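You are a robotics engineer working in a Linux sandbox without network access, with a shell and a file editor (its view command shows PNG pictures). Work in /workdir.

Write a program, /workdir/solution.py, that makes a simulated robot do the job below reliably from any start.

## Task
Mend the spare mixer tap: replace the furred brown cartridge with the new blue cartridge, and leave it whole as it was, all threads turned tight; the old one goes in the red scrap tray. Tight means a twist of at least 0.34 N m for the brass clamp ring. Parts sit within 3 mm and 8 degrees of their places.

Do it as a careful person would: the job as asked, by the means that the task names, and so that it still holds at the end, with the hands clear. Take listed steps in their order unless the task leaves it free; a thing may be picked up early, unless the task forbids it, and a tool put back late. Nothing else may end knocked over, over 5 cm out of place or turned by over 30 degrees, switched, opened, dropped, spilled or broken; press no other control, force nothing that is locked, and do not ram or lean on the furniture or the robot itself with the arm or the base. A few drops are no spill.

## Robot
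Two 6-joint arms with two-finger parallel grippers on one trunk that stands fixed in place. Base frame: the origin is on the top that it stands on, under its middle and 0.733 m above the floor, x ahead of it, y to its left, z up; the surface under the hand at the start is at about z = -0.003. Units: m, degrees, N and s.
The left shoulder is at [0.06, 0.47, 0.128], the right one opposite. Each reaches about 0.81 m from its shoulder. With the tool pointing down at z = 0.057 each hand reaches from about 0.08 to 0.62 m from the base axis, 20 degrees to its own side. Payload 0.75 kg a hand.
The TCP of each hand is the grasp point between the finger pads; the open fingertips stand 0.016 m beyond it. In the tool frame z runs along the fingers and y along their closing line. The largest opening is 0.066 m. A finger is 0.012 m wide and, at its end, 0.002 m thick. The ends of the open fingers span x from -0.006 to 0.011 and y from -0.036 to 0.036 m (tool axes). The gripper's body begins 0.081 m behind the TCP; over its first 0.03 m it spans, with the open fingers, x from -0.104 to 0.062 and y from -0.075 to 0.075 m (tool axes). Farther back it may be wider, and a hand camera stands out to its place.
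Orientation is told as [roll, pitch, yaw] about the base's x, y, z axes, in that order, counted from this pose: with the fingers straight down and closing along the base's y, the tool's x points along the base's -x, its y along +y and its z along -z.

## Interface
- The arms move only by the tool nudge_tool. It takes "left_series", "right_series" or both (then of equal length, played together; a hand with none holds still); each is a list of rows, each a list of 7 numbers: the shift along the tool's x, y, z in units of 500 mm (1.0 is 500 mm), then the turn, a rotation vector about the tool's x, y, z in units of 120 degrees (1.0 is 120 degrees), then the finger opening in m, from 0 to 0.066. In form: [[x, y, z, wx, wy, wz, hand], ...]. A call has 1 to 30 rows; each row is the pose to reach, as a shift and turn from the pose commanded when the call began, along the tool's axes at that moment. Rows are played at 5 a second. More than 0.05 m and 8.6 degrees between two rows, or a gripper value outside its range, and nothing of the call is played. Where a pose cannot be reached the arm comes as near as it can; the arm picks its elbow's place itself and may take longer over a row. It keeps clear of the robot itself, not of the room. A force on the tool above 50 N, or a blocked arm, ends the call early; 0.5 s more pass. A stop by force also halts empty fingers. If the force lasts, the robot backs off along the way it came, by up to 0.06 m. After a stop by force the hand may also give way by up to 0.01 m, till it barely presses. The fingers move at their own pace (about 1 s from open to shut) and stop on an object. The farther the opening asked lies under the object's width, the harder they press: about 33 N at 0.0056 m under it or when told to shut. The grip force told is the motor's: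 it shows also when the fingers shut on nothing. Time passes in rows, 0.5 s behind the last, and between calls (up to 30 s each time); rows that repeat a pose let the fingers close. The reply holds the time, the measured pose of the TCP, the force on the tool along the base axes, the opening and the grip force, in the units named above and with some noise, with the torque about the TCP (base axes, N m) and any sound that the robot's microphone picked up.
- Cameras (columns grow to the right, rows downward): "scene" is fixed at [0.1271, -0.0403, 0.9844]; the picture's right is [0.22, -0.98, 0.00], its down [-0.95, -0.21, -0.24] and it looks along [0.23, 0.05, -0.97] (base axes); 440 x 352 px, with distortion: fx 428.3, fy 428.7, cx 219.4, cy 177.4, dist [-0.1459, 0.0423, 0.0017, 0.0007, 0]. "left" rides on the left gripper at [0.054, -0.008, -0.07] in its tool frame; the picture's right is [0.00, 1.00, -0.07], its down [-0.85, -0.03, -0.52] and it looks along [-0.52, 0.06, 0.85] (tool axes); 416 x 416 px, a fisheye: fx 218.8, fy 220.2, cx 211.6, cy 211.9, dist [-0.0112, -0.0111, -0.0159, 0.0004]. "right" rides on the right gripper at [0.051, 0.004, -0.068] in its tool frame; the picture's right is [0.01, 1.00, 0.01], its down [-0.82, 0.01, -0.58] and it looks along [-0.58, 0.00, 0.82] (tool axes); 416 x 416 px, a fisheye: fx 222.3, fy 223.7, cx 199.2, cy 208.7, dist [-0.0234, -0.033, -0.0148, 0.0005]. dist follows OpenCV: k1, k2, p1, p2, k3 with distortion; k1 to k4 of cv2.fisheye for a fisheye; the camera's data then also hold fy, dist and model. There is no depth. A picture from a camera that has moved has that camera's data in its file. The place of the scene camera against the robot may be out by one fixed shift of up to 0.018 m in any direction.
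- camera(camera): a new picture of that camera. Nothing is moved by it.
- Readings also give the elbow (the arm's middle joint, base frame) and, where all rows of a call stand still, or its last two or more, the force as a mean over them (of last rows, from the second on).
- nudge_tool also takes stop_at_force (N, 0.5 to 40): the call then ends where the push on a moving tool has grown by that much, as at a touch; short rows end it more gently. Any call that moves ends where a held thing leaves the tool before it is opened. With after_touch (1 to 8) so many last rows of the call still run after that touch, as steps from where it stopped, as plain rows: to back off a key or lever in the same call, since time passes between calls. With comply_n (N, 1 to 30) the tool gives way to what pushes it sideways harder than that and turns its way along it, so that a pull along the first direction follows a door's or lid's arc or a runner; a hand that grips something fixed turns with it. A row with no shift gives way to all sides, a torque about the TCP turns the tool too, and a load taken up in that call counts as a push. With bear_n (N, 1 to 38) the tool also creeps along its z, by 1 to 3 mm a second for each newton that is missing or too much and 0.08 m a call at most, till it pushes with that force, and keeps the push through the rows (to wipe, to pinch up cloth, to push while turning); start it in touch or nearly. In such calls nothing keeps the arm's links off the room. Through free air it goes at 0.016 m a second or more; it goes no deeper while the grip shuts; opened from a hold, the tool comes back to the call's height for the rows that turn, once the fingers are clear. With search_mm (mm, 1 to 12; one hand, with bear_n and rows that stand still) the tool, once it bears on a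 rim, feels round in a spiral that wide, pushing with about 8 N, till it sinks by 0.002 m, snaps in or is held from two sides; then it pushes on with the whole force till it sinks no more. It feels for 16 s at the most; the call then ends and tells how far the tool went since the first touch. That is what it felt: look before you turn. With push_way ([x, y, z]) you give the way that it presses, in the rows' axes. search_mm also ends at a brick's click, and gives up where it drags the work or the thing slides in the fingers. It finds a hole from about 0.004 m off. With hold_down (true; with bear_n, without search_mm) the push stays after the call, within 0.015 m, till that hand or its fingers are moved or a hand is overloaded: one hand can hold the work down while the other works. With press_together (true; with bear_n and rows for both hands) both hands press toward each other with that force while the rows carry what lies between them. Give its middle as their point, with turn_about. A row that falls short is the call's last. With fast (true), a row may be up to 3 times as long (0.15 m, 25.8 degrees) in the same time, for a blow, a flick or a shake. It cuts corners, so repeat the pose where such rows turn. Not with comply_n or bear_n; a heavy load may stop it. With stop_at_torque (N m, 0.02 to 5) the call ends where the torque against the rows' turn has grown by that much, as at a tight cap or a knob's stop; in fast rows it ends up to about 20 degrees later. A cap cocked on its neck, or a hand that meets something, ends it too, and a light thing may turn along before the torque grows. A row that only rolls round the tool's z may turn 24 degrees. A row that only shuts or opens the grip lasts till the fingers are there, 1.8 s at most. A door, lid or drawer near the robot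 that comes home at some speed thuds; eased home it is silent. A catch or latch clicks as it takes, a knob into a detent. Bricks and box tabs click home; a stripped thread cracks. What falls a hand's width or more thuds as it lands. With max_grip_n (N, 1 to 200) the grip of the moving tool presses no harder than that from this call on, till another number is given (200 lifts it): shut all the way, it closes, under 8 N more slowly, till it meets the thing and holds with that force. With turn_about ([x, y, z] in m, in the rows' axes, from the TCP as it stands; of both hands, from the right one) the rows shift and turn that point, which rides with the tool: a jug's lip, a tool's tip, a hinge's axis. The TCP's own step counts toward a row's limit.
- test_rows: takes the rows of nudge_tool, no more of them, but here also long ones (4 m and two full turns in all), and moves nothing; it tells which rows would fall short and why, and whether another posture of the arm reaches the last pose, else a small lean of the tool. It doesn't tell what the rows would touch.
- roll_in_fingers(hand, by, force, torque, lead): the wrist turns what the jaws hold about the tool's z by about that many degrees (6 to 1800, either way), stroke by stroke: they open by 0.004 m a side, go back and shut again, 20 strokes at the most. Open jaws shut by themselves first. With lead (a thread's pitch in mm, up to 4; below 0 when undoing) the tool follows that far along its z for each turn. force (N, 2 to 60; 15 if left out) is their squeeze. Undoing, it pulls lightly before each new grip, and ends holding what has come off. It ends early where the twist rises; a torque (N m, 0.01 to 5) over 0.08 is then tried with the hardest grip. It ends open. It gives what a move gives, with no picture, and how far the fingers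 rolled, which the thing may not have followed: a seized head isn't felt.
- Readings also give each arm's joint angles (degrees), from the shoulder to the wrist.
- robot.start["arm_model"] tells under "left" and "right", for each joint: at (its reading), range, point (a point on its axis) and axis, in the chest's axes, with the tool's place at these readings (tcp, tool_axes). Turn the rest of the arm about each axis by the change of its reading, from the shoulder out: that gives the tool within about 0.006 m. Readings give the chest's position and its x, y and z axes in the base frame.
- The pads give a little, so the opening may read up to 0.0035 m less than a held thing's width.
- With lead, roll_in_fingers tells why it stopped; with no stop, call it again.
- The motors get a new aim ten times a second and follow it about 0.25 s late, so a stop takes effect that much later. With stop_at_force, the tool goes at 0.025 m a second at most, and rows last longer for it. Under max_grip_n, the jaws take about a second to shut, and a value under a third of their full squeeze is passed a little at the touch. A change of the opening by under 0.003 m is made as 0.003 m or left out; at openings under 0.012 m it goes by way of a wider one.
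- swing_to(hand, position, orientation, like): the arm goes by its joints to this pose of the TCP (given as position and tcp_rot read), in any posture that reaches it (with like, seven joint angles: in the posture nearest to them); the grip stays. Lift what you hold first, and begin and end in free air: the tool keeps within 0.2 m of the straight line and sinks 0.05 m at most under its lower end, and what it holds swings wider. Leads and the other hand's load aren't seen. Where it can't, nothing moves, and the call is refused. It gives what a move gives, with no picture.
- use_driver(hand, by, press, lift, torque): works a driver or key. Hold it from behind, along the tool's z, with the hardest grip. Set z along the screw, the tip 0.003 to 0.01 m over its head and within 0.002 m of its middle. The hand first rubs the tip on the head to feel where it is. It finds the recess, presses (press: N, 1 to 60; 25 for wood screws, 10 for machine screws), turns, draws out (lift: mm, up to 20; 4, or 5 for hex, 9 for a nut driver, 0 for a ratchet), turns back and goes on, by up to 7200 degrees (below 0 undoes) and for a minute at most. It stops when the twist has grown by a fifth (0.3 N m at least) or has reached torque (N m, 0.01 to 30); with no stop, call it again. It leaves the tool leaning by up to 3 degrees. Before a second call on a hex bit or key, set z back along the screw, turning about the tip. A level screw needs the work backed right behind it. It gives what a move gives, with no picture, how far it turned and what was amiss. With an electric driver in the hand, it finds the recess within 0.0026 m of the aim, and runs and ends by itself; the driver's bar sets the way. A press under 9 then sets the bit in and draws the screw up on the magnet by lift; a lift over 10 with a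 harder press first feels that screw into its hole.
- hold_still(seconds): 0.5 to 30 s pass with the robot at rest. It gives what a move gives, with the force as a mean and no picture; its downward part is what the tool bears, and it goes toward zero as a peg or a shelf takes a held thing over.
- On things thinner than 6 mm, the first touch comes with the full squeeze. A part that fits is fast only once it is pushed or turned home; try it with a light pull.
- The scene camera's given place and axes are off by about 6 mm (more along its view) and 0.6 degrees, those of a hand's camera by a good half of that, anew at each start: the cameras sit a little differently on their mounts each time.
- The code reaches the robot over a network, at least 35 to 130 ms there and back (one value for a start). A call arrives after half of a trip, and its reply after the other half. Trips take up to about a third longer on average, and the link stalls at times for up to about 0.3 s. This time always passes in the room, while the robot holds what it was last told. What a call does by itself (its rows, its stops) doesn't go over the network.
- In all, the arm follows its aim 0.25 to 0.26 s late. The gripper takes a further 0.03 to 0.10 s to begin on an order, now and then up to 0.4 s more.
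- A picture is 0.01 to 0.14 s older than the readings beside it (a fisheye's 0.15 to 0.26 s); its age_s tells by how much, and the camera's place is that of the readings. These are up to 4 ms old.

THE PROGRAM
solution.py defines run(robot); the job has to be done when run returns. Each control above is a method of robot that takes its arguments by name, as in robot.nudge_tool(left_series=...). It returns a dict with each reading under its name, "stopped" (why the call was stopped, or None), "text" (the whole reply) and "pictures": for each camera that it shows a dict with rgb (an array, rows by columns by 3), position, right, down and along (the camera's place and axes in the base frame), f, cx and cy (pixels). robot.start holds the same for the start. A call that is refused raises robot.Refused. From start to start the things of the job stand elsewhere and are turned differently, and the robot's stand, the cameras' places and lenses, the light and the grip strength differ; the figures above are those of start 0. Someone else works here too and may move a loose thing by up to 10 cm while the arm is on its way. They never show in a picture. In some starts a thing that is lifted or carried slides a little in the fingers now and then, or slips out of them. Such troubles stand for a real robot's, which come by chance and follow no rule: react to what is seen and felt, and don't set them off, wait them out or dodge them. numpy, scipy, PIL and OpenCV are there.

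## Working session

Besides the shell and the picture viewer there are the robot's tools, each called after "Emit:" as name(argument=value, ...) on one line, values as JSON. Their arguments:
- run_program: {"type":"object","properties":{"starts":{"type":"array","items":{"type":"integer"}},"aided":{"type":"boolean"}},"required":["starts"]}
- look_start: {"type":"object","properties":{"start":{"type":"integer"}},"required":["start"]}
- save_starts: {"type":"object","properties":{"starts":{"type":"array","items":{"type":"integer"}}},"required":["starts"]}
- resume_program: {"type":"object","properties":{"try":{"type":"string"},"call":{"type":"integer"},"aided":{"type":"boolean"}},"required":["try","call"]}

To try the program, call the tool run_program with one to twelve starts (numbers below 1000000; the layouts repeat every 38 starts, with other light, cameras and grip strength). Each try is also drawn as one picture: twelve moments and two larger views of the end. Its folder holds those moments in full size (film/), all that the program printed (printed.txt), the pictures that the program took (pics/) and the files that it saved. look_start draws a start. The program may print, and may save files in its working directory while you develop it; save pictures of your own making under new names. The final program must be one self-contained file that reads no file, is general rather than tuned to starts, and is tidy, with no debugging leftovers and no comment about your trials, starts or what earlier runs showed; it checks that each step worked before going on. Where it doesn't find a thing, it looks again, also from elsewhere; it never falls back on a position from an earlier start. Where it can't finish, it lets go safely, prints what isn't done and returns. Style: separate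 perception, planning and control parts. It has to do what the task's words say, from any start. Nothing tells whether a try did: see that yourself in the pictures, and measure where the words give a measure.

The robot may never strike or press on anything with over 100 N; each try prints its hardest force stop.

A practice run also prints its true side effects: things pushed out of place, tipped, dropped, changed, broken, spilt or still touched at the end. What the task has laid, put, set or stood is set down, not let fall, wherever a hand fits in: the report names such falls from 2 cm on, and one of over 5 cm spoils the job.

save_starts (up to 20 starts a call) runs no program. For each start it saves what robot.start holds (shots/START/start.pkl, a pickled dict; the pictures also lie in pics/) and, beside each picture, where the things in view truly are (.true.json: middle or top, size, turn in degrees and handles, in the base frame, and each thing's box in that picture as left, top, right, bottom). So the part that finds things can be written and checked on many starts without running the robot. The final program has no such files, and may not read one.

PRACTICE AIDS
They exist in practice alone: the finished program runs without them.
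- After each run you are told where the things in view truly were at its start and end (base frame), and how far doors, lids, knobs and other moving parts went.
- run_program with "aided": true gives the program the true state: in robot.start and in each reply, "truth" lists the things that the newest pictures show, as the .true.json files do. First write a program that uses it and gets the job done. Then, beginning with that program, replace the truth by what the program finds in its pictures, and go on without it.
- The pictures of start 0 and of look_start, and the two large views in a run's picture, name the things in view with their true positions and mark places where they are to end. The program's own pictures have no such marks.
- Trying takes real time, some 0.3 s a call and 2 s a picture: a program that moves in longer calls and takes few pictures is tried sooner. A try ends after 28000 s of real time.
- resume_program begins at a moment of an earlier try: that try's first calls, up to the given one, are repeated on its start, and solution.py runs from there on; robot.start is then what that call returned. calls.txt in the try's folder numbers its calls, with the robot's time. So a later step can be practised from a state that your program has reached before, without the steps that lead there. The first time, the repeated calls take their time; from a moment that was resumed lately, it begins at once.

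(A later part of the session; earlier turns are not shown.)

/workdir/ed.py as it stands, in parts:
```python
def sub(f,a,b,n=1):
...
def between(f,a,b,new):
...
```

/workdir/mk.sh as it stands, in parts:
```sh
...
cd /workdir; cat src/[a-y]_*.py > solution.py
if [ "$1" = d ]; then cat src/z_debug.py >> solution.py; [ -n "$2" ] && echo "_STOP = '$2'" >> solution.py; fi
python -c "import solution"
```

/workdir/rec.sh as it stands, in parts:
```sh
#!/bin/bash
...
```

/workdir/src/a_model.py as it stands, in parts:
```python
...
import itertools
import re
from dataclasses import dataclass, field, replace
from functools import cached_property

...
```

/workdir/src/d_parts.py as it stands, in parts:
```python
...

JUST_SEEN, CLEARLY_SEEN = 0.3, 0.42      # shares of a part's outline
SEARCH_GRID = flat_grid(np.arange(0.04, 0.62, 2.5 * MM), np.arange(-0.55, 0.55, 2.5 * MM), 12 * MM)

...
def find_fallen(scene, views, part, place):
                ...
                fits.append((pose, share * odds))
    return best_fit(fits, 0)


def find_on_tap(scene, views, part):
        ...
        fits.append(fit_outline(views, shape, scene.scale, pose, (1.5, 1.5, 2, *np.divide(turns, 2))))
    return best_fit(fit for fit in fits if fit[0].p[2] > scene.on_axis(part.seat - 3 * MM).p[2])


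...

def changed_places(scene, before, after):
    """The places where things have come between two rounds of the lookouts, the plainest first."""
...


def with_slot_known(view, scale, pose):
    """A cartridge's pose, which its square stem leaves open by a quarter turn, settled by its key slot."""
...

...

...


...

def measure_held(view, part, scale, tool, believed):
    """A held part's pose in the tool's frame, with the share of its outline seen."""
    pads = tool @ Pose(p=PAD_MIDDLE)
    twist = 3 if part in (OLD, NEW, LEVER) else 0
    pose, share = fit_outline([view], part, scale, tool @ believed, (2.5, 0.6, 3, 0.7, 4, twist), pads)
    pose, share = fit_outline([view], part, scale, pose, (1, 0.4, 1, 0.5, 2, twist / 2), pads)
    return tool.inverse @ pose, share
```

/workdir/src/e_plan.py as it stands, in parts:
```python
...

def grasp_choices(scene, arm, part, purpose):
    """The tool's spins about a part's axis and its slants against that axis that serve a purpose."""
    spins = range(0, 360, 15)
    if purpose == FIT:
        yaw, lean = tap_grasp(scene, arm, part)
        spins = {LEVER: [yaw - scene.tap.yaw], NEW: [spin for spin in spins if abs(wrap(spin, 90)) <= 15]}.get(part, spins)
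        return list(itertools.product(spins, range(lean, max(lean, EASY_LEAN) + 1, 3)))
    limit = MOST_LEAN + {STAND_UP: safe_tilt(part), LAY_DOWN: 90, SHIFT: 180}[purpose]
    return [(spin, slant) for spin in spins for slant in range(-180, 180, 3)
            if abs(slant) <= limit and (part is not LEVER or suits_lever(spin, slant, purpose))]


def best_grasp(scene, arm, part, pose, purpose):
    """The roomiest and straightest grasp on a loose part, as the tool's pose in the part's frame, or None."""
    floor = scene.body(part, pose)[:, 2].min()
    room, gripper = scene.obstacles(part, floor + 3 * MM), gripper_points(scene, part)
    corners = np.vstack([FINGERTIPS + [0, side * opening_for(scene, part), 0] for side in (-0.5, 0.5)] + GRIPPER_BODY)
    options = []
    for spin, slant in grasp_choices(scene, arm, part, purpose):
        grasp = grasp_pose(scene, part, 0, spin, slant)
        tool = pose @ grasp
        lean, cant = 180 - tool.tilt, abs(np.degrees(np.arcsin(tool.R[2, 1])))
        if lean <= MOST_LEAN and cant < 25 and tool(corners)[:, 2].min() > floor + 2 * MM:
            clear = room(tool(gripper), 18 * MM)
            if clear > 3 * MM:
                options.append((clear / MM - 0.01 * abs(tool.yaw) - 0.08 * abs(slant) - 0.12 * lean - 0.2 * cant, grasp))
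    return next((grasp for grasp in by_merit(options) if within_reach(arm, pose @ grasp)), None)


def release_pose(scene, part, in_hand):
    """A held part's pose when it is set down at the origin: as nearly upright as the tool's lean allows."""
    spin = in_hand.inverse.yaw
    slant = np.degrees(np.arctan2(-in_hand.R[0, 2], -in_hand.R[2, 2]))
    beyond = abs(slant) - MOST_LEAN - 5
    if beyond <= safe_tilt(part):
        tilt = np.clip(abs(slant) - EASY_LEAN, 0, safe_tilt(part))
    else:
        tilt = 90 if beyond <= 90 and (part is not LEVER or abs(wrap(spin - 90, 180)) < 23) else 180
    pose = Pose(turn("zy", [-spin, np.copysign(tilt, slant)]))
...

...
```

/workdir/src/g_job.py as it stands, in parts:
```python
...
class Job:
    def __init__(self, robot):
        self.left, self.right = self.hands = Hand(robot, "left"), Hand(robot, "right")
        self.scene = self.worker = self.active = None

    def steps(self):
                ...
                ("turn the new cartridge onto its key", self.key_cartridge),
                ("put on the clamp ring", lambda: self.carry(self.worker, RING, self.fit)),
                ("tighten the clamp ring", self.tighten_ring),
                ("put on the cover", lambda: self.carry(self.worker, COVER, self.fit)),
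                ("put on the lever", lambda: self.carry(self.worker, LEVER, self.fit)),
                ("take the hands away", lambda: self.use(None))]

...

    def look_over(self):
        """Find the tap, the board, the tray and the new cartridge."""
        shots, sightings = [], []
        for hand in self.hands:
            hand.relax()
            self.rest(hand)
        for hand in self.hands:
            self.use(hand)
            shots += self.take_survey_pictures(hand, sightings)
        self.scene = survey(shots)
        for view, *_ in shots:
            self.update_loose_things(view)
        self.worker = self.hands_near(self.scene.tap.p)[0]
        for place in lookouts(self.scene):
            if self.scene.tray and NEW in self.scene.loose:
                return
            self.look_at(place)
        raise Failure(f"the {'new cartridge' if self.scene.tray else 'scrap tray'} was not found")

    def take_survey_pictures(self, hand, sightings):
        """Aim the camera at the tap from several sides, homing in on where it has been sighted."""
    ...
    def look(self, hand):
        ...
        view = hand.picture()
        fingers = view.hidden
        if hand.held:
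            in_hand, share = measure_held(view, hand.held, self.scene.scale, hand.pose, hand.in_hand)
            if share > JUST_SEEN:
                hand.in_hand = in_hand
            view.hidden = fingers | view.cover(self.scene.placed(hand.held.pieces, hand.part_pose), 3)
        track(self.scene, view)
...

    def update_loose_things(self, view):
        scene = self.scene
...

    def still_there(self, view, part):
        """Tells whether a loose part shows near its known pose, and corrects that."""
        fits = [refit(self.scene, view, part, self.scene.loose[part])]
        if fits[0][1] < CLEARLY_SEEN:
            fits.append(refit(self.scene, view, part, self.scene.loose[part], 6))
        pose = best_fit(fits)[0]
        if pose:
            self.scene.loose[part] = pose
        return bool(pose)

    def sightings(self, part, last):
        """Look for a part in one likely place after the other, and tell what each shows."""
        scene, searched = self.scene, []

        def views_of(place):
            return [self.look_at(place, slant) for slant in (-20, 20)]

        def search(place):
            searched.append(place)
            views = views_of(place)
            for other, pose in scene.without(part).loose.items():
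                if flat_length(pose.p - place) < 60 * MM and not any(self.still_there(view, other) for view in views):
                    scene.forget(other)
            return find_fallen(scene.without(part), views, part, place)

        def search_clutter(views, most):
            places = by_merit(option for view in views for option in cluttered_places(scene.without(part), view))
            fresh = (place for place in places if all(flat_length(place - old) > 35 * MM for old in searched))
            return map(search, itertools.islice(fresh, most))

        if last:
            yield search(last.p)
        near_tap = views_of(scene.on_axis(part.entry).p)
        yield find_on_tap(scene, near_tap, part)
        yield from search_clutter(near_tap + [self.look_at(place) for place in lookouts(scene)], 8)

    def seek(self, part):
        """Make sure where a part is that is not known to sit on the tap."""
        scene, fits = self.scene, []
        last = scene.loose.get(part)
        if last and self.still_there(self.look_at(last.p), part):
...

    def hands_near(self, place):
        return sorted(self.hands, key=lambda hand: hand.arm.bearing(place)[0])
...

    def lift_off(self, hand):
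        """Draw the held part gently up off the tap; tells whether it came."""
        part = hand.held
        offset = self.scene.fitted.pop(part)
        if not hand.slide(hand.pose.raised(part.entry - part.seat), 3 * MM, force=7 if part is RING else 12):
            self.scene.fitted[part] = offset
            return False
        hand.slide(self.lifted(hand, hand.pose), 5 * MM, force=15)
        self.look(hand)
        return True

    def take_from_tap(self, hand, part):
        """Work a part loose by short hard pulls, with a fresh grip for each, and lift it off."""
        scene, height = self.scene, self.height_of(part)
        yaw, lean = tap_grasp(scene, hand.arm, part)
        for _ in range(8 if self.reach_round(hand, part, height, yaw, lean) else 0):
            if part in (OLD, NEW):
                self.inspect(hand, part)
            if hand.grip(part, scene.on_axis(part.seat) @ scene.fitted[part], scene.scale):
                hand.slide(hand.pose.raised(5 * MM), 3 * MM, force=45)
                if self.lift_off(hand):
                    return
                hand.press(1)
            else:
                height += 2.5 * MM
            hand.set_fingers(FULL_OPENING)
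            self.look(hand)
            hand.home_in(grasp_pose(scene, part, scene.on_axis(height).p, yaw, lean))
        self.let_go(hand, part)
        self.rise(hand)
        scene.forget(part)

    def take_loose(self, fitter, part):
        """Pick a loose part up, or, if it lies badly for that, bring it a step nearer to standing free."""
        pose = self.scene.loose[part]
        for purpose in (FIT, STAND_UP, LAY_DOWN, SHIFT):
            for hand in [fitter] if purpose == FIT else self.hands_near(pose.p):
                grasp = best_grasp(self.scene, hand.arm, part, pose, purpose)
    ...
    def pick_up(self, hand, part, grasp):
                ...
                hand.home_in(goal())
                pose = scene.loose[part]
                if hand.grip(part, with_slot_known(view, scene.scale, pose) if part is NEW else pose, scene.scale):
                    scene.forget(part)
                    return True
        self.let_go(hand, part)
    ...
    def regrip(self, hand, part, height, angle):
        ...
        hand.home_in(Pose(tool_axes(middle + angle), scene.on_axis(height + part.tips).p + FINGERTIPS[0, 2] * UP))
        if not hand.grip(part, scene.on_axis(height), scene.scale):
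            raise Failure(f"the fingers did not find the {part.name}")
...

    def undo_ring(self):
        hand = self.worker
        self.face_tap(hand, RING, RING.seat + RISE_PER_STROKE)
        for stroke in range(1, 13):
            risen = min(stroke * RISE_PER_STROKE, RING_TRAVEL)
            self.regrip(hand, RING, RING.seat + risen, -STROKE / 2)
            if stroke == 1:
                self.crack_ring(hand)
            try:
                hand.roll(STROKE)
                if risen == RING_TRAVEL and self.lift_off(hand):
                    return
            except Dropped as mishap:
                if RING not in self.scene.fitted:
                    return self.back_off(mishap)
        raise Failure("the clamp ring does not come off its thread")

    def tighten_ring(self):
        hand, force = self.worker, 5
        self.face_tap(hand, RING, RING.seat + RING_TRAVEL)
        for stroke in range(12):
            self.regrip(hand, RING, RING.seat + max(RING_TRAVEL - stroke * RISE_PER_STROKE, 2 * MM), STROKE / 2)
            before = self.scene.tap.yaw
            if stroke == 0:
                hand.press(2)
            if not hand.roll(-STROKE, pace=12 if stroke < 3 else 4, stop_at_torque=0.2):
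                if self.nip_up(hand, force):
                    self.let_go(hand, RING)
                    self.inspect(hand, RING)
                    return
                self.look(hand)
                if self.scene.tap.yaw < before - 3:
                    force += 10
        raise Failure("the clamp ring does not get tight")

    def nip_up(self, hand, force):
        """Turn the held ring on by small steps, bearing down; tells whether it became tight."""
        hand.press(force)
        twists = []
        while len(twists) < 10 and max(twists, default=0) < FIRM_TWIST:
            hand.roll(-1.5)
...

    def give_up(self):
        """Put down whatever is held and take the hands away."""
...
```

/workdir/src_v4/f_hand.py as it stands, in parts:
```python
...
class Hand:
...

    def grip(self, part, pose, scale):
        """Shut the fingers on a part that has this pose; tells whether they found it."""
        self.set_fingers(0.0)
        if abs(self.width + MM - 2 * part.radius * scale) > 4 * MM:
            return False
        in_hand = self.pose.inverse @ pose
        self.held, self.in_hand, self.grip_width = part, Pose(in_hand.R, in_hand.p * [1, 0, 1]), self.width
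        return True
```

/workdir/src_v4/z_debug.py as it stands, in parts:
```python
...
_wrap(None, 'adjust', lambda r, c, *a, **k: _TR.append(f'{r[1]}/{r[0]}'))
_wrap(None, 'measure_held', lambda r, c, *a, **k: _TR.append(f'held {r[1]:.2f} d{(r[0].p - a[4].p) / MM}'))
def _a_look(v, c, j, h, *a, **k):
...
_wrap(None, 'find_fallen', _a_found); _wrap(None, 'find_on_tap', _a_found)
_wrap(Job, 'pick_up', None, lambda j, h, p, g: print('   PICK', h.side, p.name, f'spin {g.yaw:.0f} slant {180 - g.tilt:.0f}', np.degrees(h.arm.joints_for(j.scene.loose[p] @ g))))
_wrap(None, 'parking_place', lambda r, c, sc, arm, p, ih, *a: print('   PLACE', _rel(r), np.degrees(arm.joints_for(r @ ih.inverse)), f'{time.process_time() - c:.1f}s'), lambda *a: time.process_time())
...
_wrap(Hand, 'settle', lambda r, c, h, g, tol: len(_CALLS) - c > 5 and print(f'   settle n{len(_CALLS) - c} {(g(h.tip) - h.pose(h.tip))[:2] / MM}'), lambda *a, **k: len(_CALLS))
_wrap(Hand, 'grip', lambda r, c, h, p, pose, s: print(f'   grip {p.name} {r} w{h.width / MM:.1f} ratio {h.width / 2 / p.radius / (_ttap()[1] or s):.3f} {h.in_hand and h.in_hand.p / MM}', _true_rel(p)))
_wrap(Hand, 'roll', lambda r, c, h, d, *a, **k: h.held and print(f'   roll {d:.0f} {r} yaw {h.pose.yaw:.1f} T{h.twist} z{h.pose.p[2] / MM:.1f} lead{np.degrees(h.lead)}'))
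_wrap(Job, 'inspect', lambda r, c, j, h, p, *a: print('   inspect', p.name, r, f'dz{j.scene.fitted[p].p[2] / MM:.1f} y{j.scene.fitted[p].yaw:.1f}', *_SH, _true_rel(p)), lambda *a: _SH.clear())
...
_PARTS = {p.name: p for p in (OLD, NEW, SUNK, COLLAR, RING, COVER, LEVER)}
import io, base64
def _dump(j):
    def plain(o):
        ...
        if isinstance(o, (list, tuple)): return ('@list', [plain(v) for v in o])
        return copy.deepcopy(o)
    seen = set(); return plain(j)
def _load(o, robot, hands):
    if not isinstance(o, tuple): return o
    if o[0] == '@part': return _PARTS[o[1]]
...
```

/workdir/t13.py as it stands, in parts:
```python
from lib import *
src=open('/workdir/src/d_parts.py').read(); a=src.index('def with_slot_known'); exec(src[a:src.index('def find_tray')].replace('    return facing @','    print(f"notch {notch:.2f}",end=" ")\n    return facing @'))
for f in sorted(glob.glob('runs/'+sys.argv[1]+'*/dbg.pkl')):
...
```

```bash
cd /workdir && python - <<'E'
from ed import *
sub('a_model.py','import re\n','import re\nfrom contextlib import suppress\n')
sub('d_parts.py','JUST_SEEN, CLEARLY_SEEN = 0.3, 0.42 ','FAINTLY_SEEN, JUST_SEEN, CLEARLY_SEEN = 0.2, 0.3, 0.42 ')
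sub('d_parts.py','return best_fit(fits, 0)','return best_fit(fits, FAINTLY_SEEN)')
sub('d_parts.py','''    return best_fit(fit for fit in fits if fit[0].p[2] > scene.on_axis(part.seat - 3 * MM).p[2])
''','''    lowest = scene.on_axis(part.seat - 3 * MM).p[2]
    return best_fit([(pose, share - TAP_CLUTTER) for pose, share in fits if pose.p[2] > lowest], FAINTLY_SEEN)
''')
sub('d_parts.py',"SEARCH_GRID = ","TAP_CLUTTER = 0.08      # the share that any outline gains from the tap's own edges\nSEARCH_GRID = ")
between('d_parts.py','def changed_places(','def with_slot_known','''def changed_places(scene, maps, views):
    """Where things have come since the maps were made, by new views from the same lookouts; the plainest first."""
    votes = np.array([novelty(before, ground_map(scene, view)) for before, view in zip(maps, views)])
    merit = cv2.GaussianBlur(np.nansum(votes, 0) / (np.isfinite(votes).sum(0) + 0.3), (0, 0), 7)
    peaks = (merit == ndimage.maximum_filter(merit, 25)) & (merit > max(0.2, merit.max() / 2))
    return [place + scene.level * UP for place in by_merit(zip(merit[peaks], SEARCH_GRID[peaks]))
            if flat_length(place) > TRUNK_ROOM]


''')
between('d_parts.py','def measure_held(',None,'''def measure_held(view, part, scale, tool, believed):
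    """A held part's pose in the tool's frame, or None, with the share of its outline seen."""
    pads = tool @ Pose(p=PAD_MIDDLE)
    twist, fits = 3 if part in (OLD, NEW, LEVER) else 0, []
    for doubt in ((2.5, 0.6, 3, 0.7, 4, twist), (4, 1, 5, 4, 12, 2 * twist)):
        pose = fit_outline([view], part, scale, tool @ believed, doubt, pads)[0]
        pose, share = fit_outline([view], part, scale, pose, (1, 0.4, 1, 0.5, 2, twist / 2), pads)
        fits.append((tool.inverse @ pose, share))
        if share > JUST_SEEN:
            break
    return best_fit(fits)
''')
sub('f_hand.py','''    def grip(self, part, pose, scale):
        """Shut the fingers on a part that has this pose; tells whether they found it."""
        self.set_fingers(0.0)
        if abs(self.width + MM - 2 * part.radius * scale) > 4 * MM:
            return False
        in_hand = self.pose.inverse @ pose
        self.held, self.in_hand, self.grip_width = part, Pose(in_hand.R, in_hand.p * [1, 0, 1]), self.width
        return True''','''    def grip(self, part, scale):
        """Shut the fingers; tells whether they stop at this part's width."""
        self.set_fingers(0.0)
        return abs(self.width + MM - 2 * part.radius * scale) < 4 * MM

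    def take_over(self, part, pose):
        """From now on steer and watch the gripped part, which has this pose."""
        in_hand = self.pose.inverse @ pose
        self.held, self.in_hand, self.grip_width = part, Pose(in_hand.R, in_hand.p * [1, 0, 1]), self.width''')
between('e_plan.py','def grasp_choices(','def release_pose','''def grasp_choices(scene, arm, part, purpose):
    """The grasps that serve a purpose: the tool's spin about the part's axis, its slant against it, and a cost."""
    if purpose == FIT:
        yaw, lean = tap_grasp(scene, arm, part)
        spins = {yaw - scene.tap.yaw + change: 0.2 * abs(change) * (part is COVER)
                 for change in ([0] if part is LEVER else range(-180, 180, 15))}
        if part is NEW:
            spins = {spin: 0 for spin in range(0, 360, 15) if abs(wrap(spin, 90)) <= 15}
        return [(spin, slant, spins[spin]) for spin in spins for slant in range(lean, max(lean, EASY_LEAN) + 1, 3)]
    limit = MOST_LEAN + {STAND_UP: safe_tilt(part), LAY_DOWN: 90, SHIFT: 180}[purpose]
    return [(spin, slant, 0) for spin in range(0, 360, 15) for slant in range(-180, 180, 3)
            if abs(slant) <= limit and (part is not LEVER or suits_lever(spin, slant, purpose))]


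def best_grasp(scene, arm, part, pose, purpose):
    """The roomiest and straightest grasp on a loose part, as the tool's pose in the part's frame, or None."""
    floor = scene.body(part, pose)[:, 2].min()
    room, gripper = scene.obstacles(part, floor + 3 * MM), gripper_points(scene, part)
    corners = np.vstack([FINGERTIPS + [0, side * opening_for(scene, part), 0] for side in (-0.5, 0.5)] + GRIPPER_BODY)
    options = []
    for spin, slant, cost in grasp_choices(scene, arm, part, purpose):
        grasp = grasp_pose(scene, part, 0, spin, slant)
        tool = pose @ grasp
        lean, cant = 180 - tool.tilt, abs(np.degrees(np.arcsin(tool.R[2, 1])))
        if lean <= MOST_LEAN and cant < 25 and tool(corners)[:, 2].min() > floor + 2 * MM:
            clear = room(tool(gripper), 18 * MM)
            if clear > 3 * MM and stays_on_known_ground(scene, tool(corners)):
                cost += 0.01 * abs(tool.yaw) + 0.08 * abs(slant) + 0.12 * lean + 0.2 * cant
                options.append((clear / MM - cost, grasp))
    return next((grasp for grasp in by_merit(options) if within_reach(arm, pose @ grasp)), None)


def stays_on_known_ground(scene, points):
    """Whether points are near the board or high enough to clear what may stand round it."""
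    return np.all((scene.board_margin(points) > -0.12) | (points[:, 2] > scene.level + 0.09))


''')
between('g_job.py','    def look_over(','    def take_survey_pictures','''    def look_over(self):
        """Find the tap, the board, the tray and the new cartridge, and map the ground for later searches."""
        shots, sightings = [], []
        for hand in self.hands:
            hand.relax()
            self.rest(hand)
        for hand in self.hands:
            self.use(hand)
            shots += self.take_survey_pictures(hand, sightings)
        scene = self.scene = survey(shots)
        for view, *_ in shots:
            self.update_loose_things(view)
        self.worker = self.hands_near(scene.tap.p)[0]
        for _ in range(2):
            self.maps = [ground_map(scene.without(NEW), view) for view in self.tour()]
            if scene.tray and NEW in scene.loose:
                return
        raise Failure(f"the {'new cartridge' if scene.tray else 'scrap tray'} was not found")

''')
sub('g_job.py','self.scene = self.worker = self.active = None','self.scene = self.maps = self.worker = self.active = None')
sub('g_job.py','''        fingers = view.hidden
        if hand.held:
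            in_hand, share = measure_held(view, hand.held, self.scene.scale, hand.pose, hand.in_hand)
            if share > JUST_SEEN:
                hand.in_hand = in_hand
            view.hidden = fingers | view.cover(''','''        if hand.held:
            hand.in_hand = measure_held(view, hand.held, self.scene.scale, hand.pose, hand.in_hand)[0] or hand.in_hand
            view.hidden |= view.cover(''')
sub('g_job.py','''    def update_loose_things(self''','''    def tour(self):
        return [self.look_at(place) for place in lookouts(self.scene)]

    def update_loose_things(self''')
between('g_job.py','    def still_there(','    def hands_near','''    def still_there(self, view, part):
        """Tells whether a loose part shows near its known pose, and corrects that."""
        known = self.scene.loose[part]
        fits = [refit(self.scene, view, part, known)]
        if fits[0][1] < CLEARLY_SEEN:
            fits.append(refit(self.scene, view, part, known, 6))
        pose = best_fit(fits, JUST_SEEN if known.tilt < 10 else FAINTLY_SEEN)[0]
        self.scene.loose[part] = pose or known
        return bool(pose)

    def search(self, part):
        """The pose of a lost part, on the tap or where the ground has changed, or None."""
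        scene, overview = self.scene, self.tour()

        def views_of(place):
            return [self.look_at(place, slant) for slant in (-20, 20)]

        def nearest(place):
            return sorted(overview, key=lambda view: flat_length(view.pose.p - place))[:2]

        for other, pose in scene.without(part).loose.items():
            if not any(self.still_there(view, other) for view in nearest(pose.p)):
                scene.forget(other)
        fits = [find_on_tap(scene, views_of(scene.on_axis(part.entry).p), part)]
        for place in changed_places(scene.without(part), self.maps, overview)[:4]:
            fits.append(find_fallen(scene.without(part), views_of(place) + nearest(place), part, place))
        return best_fit(fits, FAINTLY_SEEN)[0]

    def seek(self, part):
        """Make sure where a part is that is not known to sit on the tap."""
        scene = self.scene
        if part in scene.loose and self.still_there(self.look_at(scene.loose[part].p), part):
            return
        pose = self.search(part) or self.search(part)
        scene.forget(part)
        if pose is None:
            raise Failure(f"the {part.name} was not found")
        if flat_length(pose.p - scene.tap.p) < 15 * MM and pose.p[2] > scene.on_axis(part.seat / 2).p[2]:
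            scene.fitted[part] = scene.on_axis(part.seat).inverse @ pose
        else:
            scene.loose[part] = pose

''')
between('g_job.py','    def lift_off(','    def take_loose','''    def lift_off(self, hand):
        """Draw the held part gently up off the tap; tells whether it came."""
        part = hand.held
        offset = self.scene.fitted.pop(part)
        if not hand.slide(hand.pose.raised(part.entry - part.seat), 3 * MM, force=7 if part is RING else 12):
            self.scene.fitted[part] = offset
            return False
        hand.slide(self.lifted(hand, hand.pose), 5 * MM, force=15)
        self.look(hand)
        return True

    def take_from_tap(self, hand, part):
        """Work a part loose by short hard pulls, with a fresh grip for each, and lift it off, if it is there."""
        scene, height, misses = self.scene, self.height_of(part), 0
        yaw, lean = tap_grasp(scene, hand.arm, part)
        reached = self.reach_round(hand, part, height, yaw, lean)
        for _ in range(3 * TRIES):
            if not reached or misses == TRIES:
                self.let_go(hand, part)
                self.rise(hand)
                return scene.forget(part)
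            if part in (OLD, NEW):
                self.inspect(hand, part)
            if hand.grip(part, scene.scale):
                hand.take_over(part, scene.on_axis(part.seat) @ scene.fitted[part])
                hand.slide(hand.pose.raised(5 * MM), 3 * MM, force=45)
                if self.lift_off(hand):
                    return
                hand.press(1)
            else:
                misses += 1
            hand.set_fingers(FULL_OPENING)
            self.look(hand)
            hand.home_in(grasp_pose(scene, part, scene.on_axis(height + misses * 2.5 * MM).p, yaw, lean))
        raise Failure(f"the {part.name} does not come off")

''')
sub('g_job.py','''                pose = scene.loose[part]
                if hand.grip(part, with_slot_known(view, scene.scale, pose) if part is NEW else pose, scene.scale):
                    scene.forget(part)
                    return True''','''                if hand.grip(part, scene.scale):
                    pose = scene.loose.pop(part)
                    hand.take_over(part, with_slot_known(view, scene.scale, pose) if part is NEW else pose)
                    return True''')
sub('g_job.py','if not hand.grip(part, scene.on_axis(height), scene.scale):','if not hand.grip(part, scene.scale):')
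between('g_job.py','    def undo_ring(','    def nip_up','''    def undo_ring(self):
        """Unscrew the ring stroke by stroke till it lifts off."""
        hand = self.worker
        self.face_tap(hand, RING, RING.seat + RISE_PER_STROKE)
        for stroke in range(1, 13):
            risen = min(stroke * RISE_PER_STROKE, RING_TRAVEL)
            self.regrip(hand, RING, RING.seat + risen, -STROKE / 2)
            if stroke == 1:
                self.crack_ring(hand)
            hand.roll(STROKE)
            if risen == RING_TRAVEL:
                hand.take_over(RING, self.scene.on_axis(RING.seat + risen))
                try:
                    if self.lift_off(hand):
                        return
                except Dropped as mishap:
                    return self.back_off(mishap)
        raise Failure("the clamp ring does not come off its thread")

    def tighten_ring(self):
        """Screw the ring down till it is tight; tells whether it has then come all the way."""
        hand, force = self.worker, 5
        self.face_tap(hand, RING, RING.seat + RING_TRAVEL)
        for stroke in range(12):
            self.regrip(hand, RING, RING.seat + max(RING_TRAVEL - stroke * RISE_PER_STROKE, 2 * MM), STROKE / 2)
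            before = self.scene.tap.yaw
            if stroke == 0:
                hand.press(2)
            if not hand.roll(-STROKE, pace=12 if stroke < 3 else 4, stop_at_torque=0.2):
                if self.nip_up(hand, force):
                    self.let_go(hand, RING)
                    self.inspect(hand, RING)
                    return stroke > 3 or self.height_of(RING) < RING.seat + 2 * MM
                self.look(hand)
                if self.scene.tap.yaw < before - 3:
                    force += 10
        raise Failure("the clamp ring does not get tight")

    def clamp_cartridge(self):
        """Screw the ring on; if it binds too high up, take it off and seat the cartridge again."""
        for _ in range(2):
            self.carry(self.worker, RING, self.fit)
            if self.tighten_ring():
                return
            self.undo_ring()
            self.carry(self.worker, RING, self.park)
            self.key_cartridge()
        raise Failure("the clamp ring does not go all the way down")

''')
sub('g_job.py','''                ("put on the clamp ring", lambda: self.carry(self.worker, RING, self.fit)),
                ("tighten the clamp ring", self.tighten_ring),
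''','''                ("screw on the clamp ring", self.clamp_cartridge),
''')
sub('g_job.py','''                ("take the hands away"''','''                ("see that the old cartridge is still in the tray", lambda: self.carry(self.right, OLD, self.scrap)),
                ("take the hands away"''')
between('g_job.py','    def give_up(',None,'''    def give_up(self, troubles):
        """Put down whatever is held and take the hands away, as far as these troubles allow."""
        hand = self.active or self.left
        with suppress(*troubles):
            if hand.held and hand.held not in self.scene.fitted:
                self.park(hand)
        with suppress(*troubles):
            if hand.held:
                hand.slide(hand.pose.raised(-0.3), 4 * MM)
        with suppress(*troubles):
            hand.set_fingers(FULL_OPENING)
            self.use(None)


def run(robot):
    job, troubles = Job(robot), (Failure, robot.Refused)
    steps = job.steps()
    for done, (_, step) in enumerate(steps):
        try:
            step()
        except troubles as trouble:
            print(f"Stopped because {trouble}. Not done: {', '.join(name for name, _ in steps[done:])}.")
            job.give_up(troubles)
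            return
    print("The cartridge is replaced and the tap is whole again.")
''')
sub('z_debug.py',"lambda r, c, h, p, pose, s: print(f'   grip {p.name} {r} w{h.width / MM:.1f} ratio {h.width / 2 / p.radius / (_ttap()[1] or s):.3f} {h.in_hand and h.in_hand.p / MM}'","lambda r, c, h, p, s: print(f'   grip {p.name} {r} w{h.width / MM:.1f} ratio {h.width / 2 / p.radius / (_ttap()[1] or s):.3f}'")
sub('z_debug.py',"d{(r[0].p - a[4].p) / MM}","d{r[0] and (r[0].p - a[4].p) / MM}")
sub('z_debug.py',"**k: h.held and print(f'   roll","**k: h.opening == 0 and print(f'   roll")
sub('z_debug.py',"        return copy.deepcopy(o)","        if isinstance(o, np.ndarray) and o.size > 9999: return _BIG.setdefault(id(o), o.astype(np.float16))\n        return copy.deepcopy(o)")
sub('z_debug.py',"import io, base64","import io, base64\n_BIG = {}")
sub('z_debug.py',"    if not isinstance(o, tuple): return o","    if isinstance(o, np.ndarray) and o.dtype == np.float16: return o.astype(np.float32)\n    if not isinstance(o, tuple): return o")
sub('z_debug.py',"_wrap(Job, 'pick_up'","_wrap(None, 'changed_places', lambda r, c, *a: print('   changed', *[_rel(Pose(p=p))[:-10] for p in r]))\n_wrap(Job, 'pick_up'")
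E
sed -n '/def search(self/,/def hands_near/p' src/g_job.py | head -5; ./mk.sh d; cat dev/x6.py >> solution.py; echo '_TODROP = set(_rng.choice(list(_TODROP), 2, replace=False)); _ONAXIS = 0.25' >> solution.py
```

```text
    def search(self, part):
        """The pose of a lost part, on the tap or where the ground has changed, or None."""
        scene, overview = self.scene, self.tour()

        def views_of(place):
```

```bash
cd /workdir && python - <<'E'
from ed import *
sub('g_job.py','''        fits = [find_on_tap(scene, views_of(scene.on_axis(part.entry).p), part)]
        for place in changed_places(scene.without(part), self.maps, overview)[:4]:
            fits.append(find_fallen(scene.without(part), views_of(place) + nearest(place), part, place))
''','''        fits = [find_fallen(scene.without(part), views_of(place) + nearest(place), part, place)
                for place in changed_places(scene.without(part), self.maps, overview)[:4]]
        if all(other.seat < part.seat for other in scene.fitted):
            fits.append(find_on_tap(scene, views_of(scene.on_axis(part.entry).p), part))
''')
E
./mk.sh d; cat dev/x6.py >> solution.py; echo '_TODROP = set(_rng.choice(list(_TODROP), 2, replace=False)); _ONAXIS = 0.25' >> solution.py
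```

```text
(no output)
```

Emit:
run_program(starts=[0,2,6,10,16,19,21,25], aided=true)

```text
start 0: the program ran to its end; ended at 1716 s after 1375 calls; force stops 1, the hardest at 50 N; side effects: none; picture: runs/042_start0/film.png
truly, at the start (base frame, m): new blue cartridge middle [0.331, 0.169, 0.041], turned -8.0 degrees; chrome cover middle [0.375, 0.047, 0.105], turned -85.0 degrees; tap lever middle [0.343, 0.045, 0.146], turned -85.0 degrees; red scrap tray top [0.425, -0.164, 0.011], turned 101.0 degrees; spare mixer tap middle [0.344, 0.045, 0.053], turned -85.0 degrees; red scrap tray middle [0.425, -0.164, 0.019], turned 101.0 degrees; mixer work board middle [0.345, 0.045, 0.002], turned -85.0 degrees; mixer tap leaflet middle [0.62, 0.137, 0.12], turned -82.0 degrees
truly, at the end (base frame, m): chrome cover middle [0.374, 0.05, 0.105], turned -84.0 degrees; tap lever middle [0.342, 0.046, 0.146], turned -83.0 degrees; furred brown cartridge middle [0.427, -0.162, 0.045], turned -96.0 degrees; red scrap tray top [0.425, -0.165, 0.011], turned 101.0 degrees; blue pyjama top middle [0.366, 0.607, 0.033], its own corners (two of the hem, then the upper outer ends) [[0.378, 0.528, 0.003], [0.363, 0.6, 0.003], [0.46, 0.665, 0.002], [0.294, 0.545, 0.002]], the middle of its top edge [0.382, 0.693, 0.006], 21% lying open; red scrap tray middle [0.425, -0.165, 0.019], turned 101.0 degrees; pyjama basket middle [0.376, 0.605, 0.039], turned 5.0 degrees; spare mixer tap middle [0.343, 0.046, 0.053], turned -84.0 degrees; mixer work board middle [0.345, 0.044, 0.002], turned -85.0 degrees
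Note: clamp ring let fall.
Note: new cartridge let fall.
The cartridge is replaced and the tap is whole again.

start 2: the program ran to its end; ended at 1692 s after 1240 calls; force stops 0; side effects: none; picture: runs/042_start2/film.png
truly, at the start (base frame, m): new blue cartridge middle [0.305, 0.251, 0.038], turned 81.0 degrees; chrome cover middle [0.327, 0.063, 0.102], turned -89.0 degrees; tap lever middle [0.295, 0.062, 0.144], turned -89.0 degrees; red scrap tray top [0.329, -0.144, 0.008], turned 82.0 degrees; spare mixer tap middle [0.296, 0.062, 0.05], turned -89.0 degrees; mixer work board middle [0.288, 0.07, -0.001], turned -99.0 degrees; mixer tap leaflet middle [0.572, -0.003, 0.129], turned -98.0 degrees; red scrap tray middle [0.329, -0.144, 0.015], turned 82.0 degrees
truly, at the end (base frame, m): chrome cover middle [0.329, 0.063, 0.102], turned -88.0 degrees; tap lever middle [0.297, 0.062, 0.144], turned -87.0 degrees; furred brown cartridge middle [0.328, -0.144, 0.042], turned -71.0 degrees; red scrap tray top [0.329, -0.145, 0.008], turned 82.0 degrees; red scrap tray middle [0.329, -0.145, 0.015], turned 82.0 degrees; spare mixer tap middle [0.298, 0.063, 0.05], turned -89.0 degrees; blue pyjama top middle [0.44, 0.612, 0.031], its own corners (two of the hem, then the upper outer ends) [[0.433, 0.533, 0.001], [0.435, 0.605, 0.001], [0.545, 0.646, 0.0], [0.356, 0.569, 0.0]], the middle of its top edge [0.475, 0.692, 0.004], 21% lying open; mixer work board middle [0.288, 0.07, -0.001], turned -99.0 degrees; pyjama basket middle [0.449, 0.607, 0.04], turned -9.0 degrees
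Note: lever let fall.
Note: clamp ring let fall.
The cartridge is replaced and the tap is whole again.

start 6: the program ran to its end; ended at 719 s after 397 calls; force stops 0; side effects: none; picture: runs/042_start6/film.png
truly, at the start (base frame, m): new blue cartridge middle [0.443, 0.14, 0.037], turned -10.0 degrees; chrome cover middle [0.335, 0.003, 0.104], turned -93.0 degrees; tap lever middle [0.301, 0.004, 0.147], turned -93.0 degrees; red scrap tray top [0.373, -0.23, 0.004], turned 115.0 degrees; spare mixer tap middle [0.303, 0.004, 0.049], turned -93.0 degrees; mixer work board middle [0.306, -0.008, -0.004], turned -90.0 degrees; red scrap tray middle [0.373, -0.23, 0.011], turned 115.0 degrees; mixer tap leaflet middle [0.581, -0.019, 0.116], turned -89.0 degrees
truly, at the end (base frame, m): new blue cartridge middle [0.443, 0.14, 0.037], turned -10.0 degrees; chrome cover middle [0.335, 0.002, 0.105], turned -94.0 degrees; tap lever middle [0.295, 0.145, 0.018], turned -89.0 degrees; furred brown cartridge middle [0.335, 0.002, 0.112], turned -93.0 degrees; red scrap tray top [0.373, -0.23, 0.004], turned 115.0 degrees; red scrap tray middle [0.373, -0.23, 0.011], turned 115.0 degrees; blue pyjama top middle [0.377, 0.55, 0.028], its own corners (two of the hem, then the upper outer ends) [[0.381, 0.47, -0.003], [0.373, 0.543, -0.003], [0.475, 0.599, -0.003], [0.3, 0.495, -0.003]], the middle of its top edge [0.4, 0.634, 0.001], 21% lying open; pyjama basket middle [0.386, 0.547, 0.035], turned 0.0 degrees
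Note: lever let fall.
Note: cover let fall.
Stopped because the cover was not found. Not done: take off the cover, undo the clamp ring, lay the clamp ring aside, put the old

start 10: the program ran to its end; ended at 1511 s after 1022 calls; force stops 0; side effects: tap old was dropped, not set down; picture: runs/042_start10/film.png
truly, at the start (base frame, m): new blue cartridge middle [0.287, 0.196, 0.042], turned -64.0 degrees; chrome cover middle [0.356, -0.021, 0.107], turned -88.0 degrees; tap lever middle [0.323, -0.022, 0.148], turned -88.0 degrees; red scrap tray top [0.411, -0.227, 0.011], turned 97.0 degrees; spare mixer tap middle [0.324, -0.022, 0.054], turned -88.0 degrees; mixer work board middle [0.323, -0.004, 0.003], turned -83.0 degrees; red scrap tray middle [0.411, -0.227, 0.018], turned 97.0 degrees; mixer tap leaflet middle [0.601, 0.078, 0.141], turned -85.0 degrees
truly, at the end (base frame, m): new blue cartridge middle [0.288, 0.196, 0.042], turned -64.0 degrees; brass clamp ring middle [0.208, 0.097, 0.02], turned 119.0 degrees; chrome cover middle [0.303, -0.263, 0.026], turned -90.0 degrees; tap lever middle [0.255, -0.172, 0.024], turned -91.0 degrees; furred brown cartridge middle [0.503, -0.038, 0.015], turned -174.0 degrees; red scrap tray top [0.411, -0.227, 0.011], turned 97.0 degrees; blue pyjama top middle [0.327, 0.559, 0.035], its own corners (two of the hem, then the upper outer ends) [[0.341, 0.481, 0.004], [0.324, 0.552, 0.004], [0.419, 0.62, 0.004], [0.257, 0.495, 0.004]], the middle of its top edge [0.34, 0.645, 0.008], 21% lying open; pyjama basket middle [0.336, 0.557, 0.04], turned 7.0 degrees; red scrap tray middle [0.411, -0.227, 0.018], turned 97.0 degrees; spare mixer tap middle [0.325, -0.022, 0.054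], turned -88.0 degrees
DROP clamp ring at [  0.1   0.4 128.4] y-0.3 t4.2 
Note: clamp ring dropped.
Note: clamp ring let fall.
Note: old cartridge let fall.
Stopped because a place is out of the right arm's reach. Not done: put the old cartridge in the tray, put in the new cartridge, tu

start 16: the program ran to its end; ended at 2358 s after 1678 calls; force stops 1, the hardest at 50 N; side effects: none; picture: runs/042_start16/film.png
truly, at the start (base frame, m): new blue cartridge middle [0.462, 0.153, 0.03], turned -129.0 degrees; chrome cover middle [0.355, 0.0, 0.088], turned -93.0 degrees; tap lever middle [0.326, 0.002, 0.125], turned -93.0 degrees; red scrap tray top [0.353, -0.212, 0.003], turned 88.0 degrees; spare mixer tap middle [0.327, 0.002, 0.041], turned -93.0 degrees; mixer work board middle [0.321, 0.013, -0.005], turned -102.0 degrees; red scrap tray middle [0.353, -0.212, 0.01], turned 88.0 degrees; mixer tap leaflet middle [0.589, -0.126, 0.129], turned -99.0 degrees
truly, at the end (base frame, m): chrome cover middle [0.357, 0.002, 0.088], turned -146.0 degrees; tap lever middle [0.328, 0.003, 0.125], turned -91.0 degrees; furred brown cartridge middle [0.351, -0.206, 0.034], turned 150.0 degrees; red scrap tray top [0.353, -0.213, 0.003], turned 88.0 degrees; red scrap tray middle [0.353, -0.213, 0.01], turned 88.0 degrees; blue pyjama top middle [0.508, 0.544, 0.026], its own corners (two of the hem, then the upper outer ends) [[0.496, 0.465, -0.004], [0.503, 0.538, -0.004], [0.615, 0.571, -0.004], [0.422, 0.507, -0.004]], the middle of its top edge [0.549, 0.621, 0.0], 21% lying open; pyjama basket middle [0.517, 0.539, 0.031], turned -12.0 degrees
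Note: cover let fall.
Note: old cartridge let fall.
The cartridge is replaced and the tap is whole again.

start 19: the program ran to its end; ended at 535 s after 278 calls; force stops 0; side effects: none; picture: runs/042_start19/film.png
truly, at the start (base frame, m): new blue cartridge middle [0.319, 0.125, 0.033], turned -105.0 degrees; chrome cover middle [0.384, -0.014, 0.095], turned -106.0 degrees; tap lever middle [0.354, -0.005, 0.134], turned -106.0 degrees; red scrap tray top [0.407, -0.27, 0.003], turned 141.0 degrees; spare mixer tap middle [0.355, -0.006, 0.044], turned -106.0 degrees; mixer work board middle [0.355, -0.033, -0.005], turned -89.0 degrees; red scrap tray middle [0.407, -0.27, 0.01], turned 141.0 degrees; mixer tap leaflet middle [0.634, -0.089, 0.127], turned -89.0 degrees
truly, at the end (base frame, m): new blue cartridge middle [0.319, 0.125, 0.033], turned -105.0 degrees; chrome cover middle [0.384, -0.014, 0.101], turned -99.0 degrees; tap lever middle [0.307, -0.137, 0.015], turned -106.0 degrees; furred brown cartridge middle [0.384, -0.014, 0.102], turned -107.0 degrees; red scrap tray top [0.407, -0.27, 0.003], turned 141.0 degrees; red scrap tray middle [0.407, -0.27, 0.01], turned 141.0 degrees; blue pyjama top middle [0.417, 0.526, 0.027], its own corners (two of the hem, then the upper outer ends) [[0.423, 0.447, -0.003], [0.414, 0.519, -0.003], [0.515, 0.577, -0.004], [0.341, 0.47, -0.004]], the middle of its top edge [0.439, 0.61, 0.0], 21% lying open; pyjama basket middle [0.426, 0.523, 0.036], turned 1.0 degrees
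Note: cover let fall.
Stopped because the cover was not found. Not done: take off the cover, undo the clamp ring, lay the clamp ring aside, put the old

start 21: the program ran to its end; ended at 557 s after 221 calls; force stops 1, the hardest at 69 N; side effects: none; picture: runs/042_start21/film.png
truly, at the start (base frame, m): new blue cartridge middle [0.366, 0.099, 0.034], turned 5.0 degrees; chrome cover middle [0.38, -0.051, 0.097], turned -84.0 degrees; tap lever middle [0.349, -0.054, 0.137], turned -84.0 degrees; red scrap tray top [0.379, -0.269, 0.005], turned -20.0 degrees; red scrap tray middle [0.379, -0.269, 0.012], turned -20.0 degrees; spare mixer tap middle [0.35, -0.054, 0.046], turned -84.0 degrees; mixer work board middle [0.344, -0.044, -0.004], turned -93.0 degrees; mixer tap leaflet middle [0.628, -0.018, 0.127], turned -91.0 degrees
truly, at the end (base frame, m): new blue cartridge middle [0.366, 0.099, 0.034], turned 5.0 degrees; chrome cover middle [0.38, -0.051, 0.097], turned -84.0 degrees; tap lever middle [0.321, -0.196, 0.017], turned -66.0 degrees; furred brown cartridge middle [0.381, -0.05, 0.104], turned -84.0 degrees; red scrap tray top [0.379, -0.269, 0.005], turned -20.0 degrees; red scrap tray middle [0.379, -0.269, 0.012], turned -20.0 degrees; blue pyjama top middle [0.454, 0.507, 0.028], its own corners (two of the hem, then the upper outer ends) [[0.451, 0.427, -0.003], [0.45, 0.5, -0.003], [0.557, 0.547, -0.003], [0.373, 0.459, -0.003]], the middle of its top edge [0.485, 0.588, 0.001], 21% lying open; pyjama basket middle [0.463, 0.503, 0.033], turned -5.0 degrees; spare mixer tap middle [0.35, -0.054, 0.046], turned -84.0 degrees; mixer work board middle [0.344, -0.044, -0.004], turned -93.0 degrees
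Note: lever let fall.
Stopped because the left arm was stopped. Not done: take off the lever, take off the cover, undo the clamp ring, lay the clamp rin

start 25: the program ran to its end; ended at 407 s after 179 calls; force stops 0; side effects: none; picture: runs/042_start25/film.png
truly, at the start (base frame, m): new blue cartridge middle [0.252, 0.194, 0.035], turned 67.0 degrees; chrome cover middle [0.313, 0.072, 0.094], turned -97.0 degrees; tap lever middle [0.284, 0.076, 0.132], turned -97.0 degrees; red scrap tray top [0.403, -0.129, 0.007], turned 115.0 degrees; spare mixer tap middle [0.285, 0.076, 0.046], turned -97.0 degrees; red scrap tray middle [0.403, -0.129, 0.014], turned 115.0 degrees; mixer work board middle [0.289, 0.059, -0.001], turned -79.0 degrees; mixer tap leaflet middle [0.585, 0.056, 0.136], turned -81.0 degrees
truly, at the end (base frame, m): new blue cartridge middle [0.252, 0.194, 0.035], turned 67.0 degrees; chrome cover middle [0.313, 0.072, 0.094], turned -97.0 degrees; tap lever middle [0.461, 0.379, 0.009], turned 37.0 degrees; furred brown cartridge middle [0.313, 0.072, 0.101], turned -97.0 degrees; red scrap tray top [0.403, -0.129, 0.007], turned 115.0 degrees; blue pyjama top middle [0.449, 0.555, 0.027], its own corners (two of the hem, then the upper outer ends) [[0.524, 0.517, -0.001], [0.467, 0.557, -0.001], [0.467, 0.671, -0.001], [0.46, 0.462, -0.001]], the middle of its top edge [0.394, 0.625, 0.002], 21% lying open; red scrap tray middle [0.403, -0.129, 0.014], turned 115.0 degrees; spare mixer tap middle [0.285, 0.076, 0.046], turned -97.0 degrees; pyjama basket middle [0.482, 0.582, 0.034], turned 70.0 degrees; mixer work board middle [0.289, 0.059, -0.001], turned -79.0 degrees
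Note: lever let fall.
Stopped because the lever lies where no hand can take it. Not done: take off the lever, take off the cover, undo the clamp ring, l
```

```bash
cd /workdir && for s in 6 19 21 25; do echo "--- $s"; ./rec.sh 42 $s 200 | tail -n +2 | tail -14; done; echo --- 10; ./rec.sh 42 10 200 | tail -16
```

```text
--- 6
 X lever TRUE [-17.6 56.5 165.6] y0 t3 -> TRUE centre [-19.4 110.8 13. ] y-42 t28
 changed [-0.8 97. 11.2]
 FALLEN #32 lever [0.5 98.5 11.2] y2.6 t0.0 -> [7. 85.6 9. ] y-44.6 t31.2 0.36 TRUE centre [-19.4 110.8 13. ] y-42 t28
 ONTAP #34 lever -> None 0.03 TRUE centre [-19.4 110.8 13. ] y-42 t28
 PICK left lever spin -0 slant 0 [42.2 18.7 111.5 42.9 32.7 -29.9]
 grip lever True w44.2 ratio 0.974 TRUE centre [-19.4 110.8 13. ] y-43 t28
 PLACE [-9.7 132. 0. ] y2.6 t0.0 [48.3 22.9 98.8 3.1 59.8 50.2] 1.4s
== take off the cover (call 247, t 484.8, cpu 36)
 grip cover True w57.1 ratio 0.978 TRUE [-0.6 0.6 77.7] y0 t0
 !! call 301 t=533.8 pop 
 X cover TRUE [-2.6 3.3 162.8] y-1 t10 -> TRUE [-0.6 -0.3 78.6] y-1 t0
 changed
 changed
Stopped because the cover was not found. Not done: take off the cover, undo the clamp ring, lay the clamp ring aside, put the old cartridge in the tray, put in the new cartridge, turn the new cartridg
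--- 19
== take off the lever (call 74, t 215.7, cpu 13)
 grip lever True w40.3 ratio 0.964 TRUE [-0.1 0.7 120.1] y-0 t0
 !! call 106 t=253.4 pop 
 PLACE [-7. -138.7 0. ] y-0.7 t0.0 [48.5 23.6 98.9 2.3 59. 52.9] 1.7s
== take off the cover (call 150, t 297.7, cpu 17)
 !! call 182 t=332.1 pop 
 grip cover True w52.5 ratio 0.977 TRUE [-1. 0. 78.9] y-0 t0
 X cover TRUE [-1.8 -4.4 165.3] y-0 t8 -> TRUE [-0. 0.3 84.9] y7 t6
 changed
 changed
Stopped because the cover was not found. Not done: take off the cover, undo the clamp ring, lay the clamp ring aside, put the old cartridge in the tray, put in the new cartridge, turn the new cartridg
--- 21
== take off the lever (call 84, t 249.9, cpu 16)
 grip lever True w40.9 ratio 0.974 TRUE [0.1 0.1 120.5] y0 t0
 !! call 123 t=288.2 pop 
 !! call 139 t=301.8 thud 
 X lever TRUE [-13.1 -29.7 167.5] y0 t3 -> TRUE [-44.1 -128.5 0.5] y18 t0
 changed [-50.5 -135. 12.2] [-25. 446. 12.2] 
 FALLEN #33 lever [-51.1 -134.5 12.2] y-6.5 t0.0 -> [-46.2 -129. -3.7] y17.2 t1.0 0.29 TRUE [-44.1 -128.5 0.5] y18 t0
 FALLEN #35 lever [-23.5 445.9 12.2] y-6.2 t0.0 -> [-11.4 483.2 6.4] y44.9 t91.6 0.31 TRUE [-44.1 -128.5 0.5] y18 t0
 ONTAP #37 lever -> None 0.02 TRUE [-44.1 -128.5 0.5] y18 t0
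 PICK left lever spin -90 slant 72 [26.9 3.6 132.4 -24.5 56.4 125.3]
 !! call 215 t=545.1 stopped in row 16 (left hand): the force on the tool passed its limit at 69 N (the readings are from after the stop); the commanded pose is now the measured one
Stopped because the left arm was stopped. Not done: take off the lever, take off the cover, undo the clamp ring, lay the clamp ring aside, put the old cartridge in the tray, put in the new cartridge, 
--- 25
== take off the lever (call 76, t 209.8, cpu 12)
 grip lever True w38.1 ratio 0.960 TRUE [0.1 -0.1 119.5] y-0 t0
 !! call 106 t=247.8 pop 
 !! call 125 t=263.6 thud 
 X lever TRUE [6.1 19.3 167.2] y-1 t2 -> TRUE [93.7 363.4 -10.6] y134 t0
 changed [106.5 335.6 12.8]
 FALLEN #33 lever [107.5 336.8 12.8] y7.6 t0.0 -> [93.1 363.7 -10.2] y134.6 t0.4 0.45 TRUE [93.7 363.4 -10.6] y134 t0
 ONTAP #35 lever -> None 0.14 TRUE [93.7 363.4 -10.6] y134 t0
Stopped because the lever lies where no hand can take it. Not done: take off the lever, take off the cover, undo the clamp ring, lay the clamp ring aside, put the old cartridge in the tray, put in the
--- 10
 grip clamp ring True w47.9 ratio 0.984 TRUE centre [-134.4 87.7 23.2] y177 t90
 PLACE [-139.4 121.8 9.8] y87.9 t25.0 [89.3 19.8 115.9 -56. 60. 127.5] 0.7s
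 PICK right clamp ring spin -105 slant 0 [72.8 57.8 33.3 4.9 89.4 92.5]
 grip clamp ring True w47.9 ratio 0.984 TRUE [-132.3 121.4 0. ] y-168 t0
 PLACE [-139.2 121.2 0. ] y103.2 t0.0 [73.4 57. 35.7 5.4 87.3 78.5] 1.5s
== put the old cartridge in the tray (call 800, t 1201.0, cpu 52)
 grip old cartridge True w29.9 ratio 0.962 TRUE [0.7 0.9 70. ] y0 t1
 grip old cartridge True w29.9 ratio 0.962 TRUE [0.7 0.9 75.8] y0 t1
 grip old cartridge True w29.9 ratio 0.962 TRUE [-0.3 -0.1 82.6] y0 t1
 X old cartridge TRUE [10.1 -35.2 116.3] y0 t10 -> TRUE centre [140. -21.4 6.8] y-86 t90
 changed [137.1 2.6 11.6] 
 FALLEN #113 old cartridge [138.2 2.7 11.6] y-1.9 t0.0 -> [144.1 13.2 1.6] y-11.7 t87.8 0.22 TRUE centre [140. -21.4 6.8] y-86 t90
 ONTAP #115 old cartridge -> None 0.06 TRUE centre [140. -21.4 6.8] y-86 t90
 PICK right old cartridge spin 90 slant 45 [30.9 48.6 63.9 51.9 55.3 -81.7]
 PICK right old cartridge spin -120 slant 54 [30.4 51.9 56.3 47.5 64.3 107.8]
Stopped because a place is out of the right arm's reach. Not done: put the old cartridge in the tray, put in the new cartridge, turn the new cartridge onto its key, screw on the clamp ring, put on the
```

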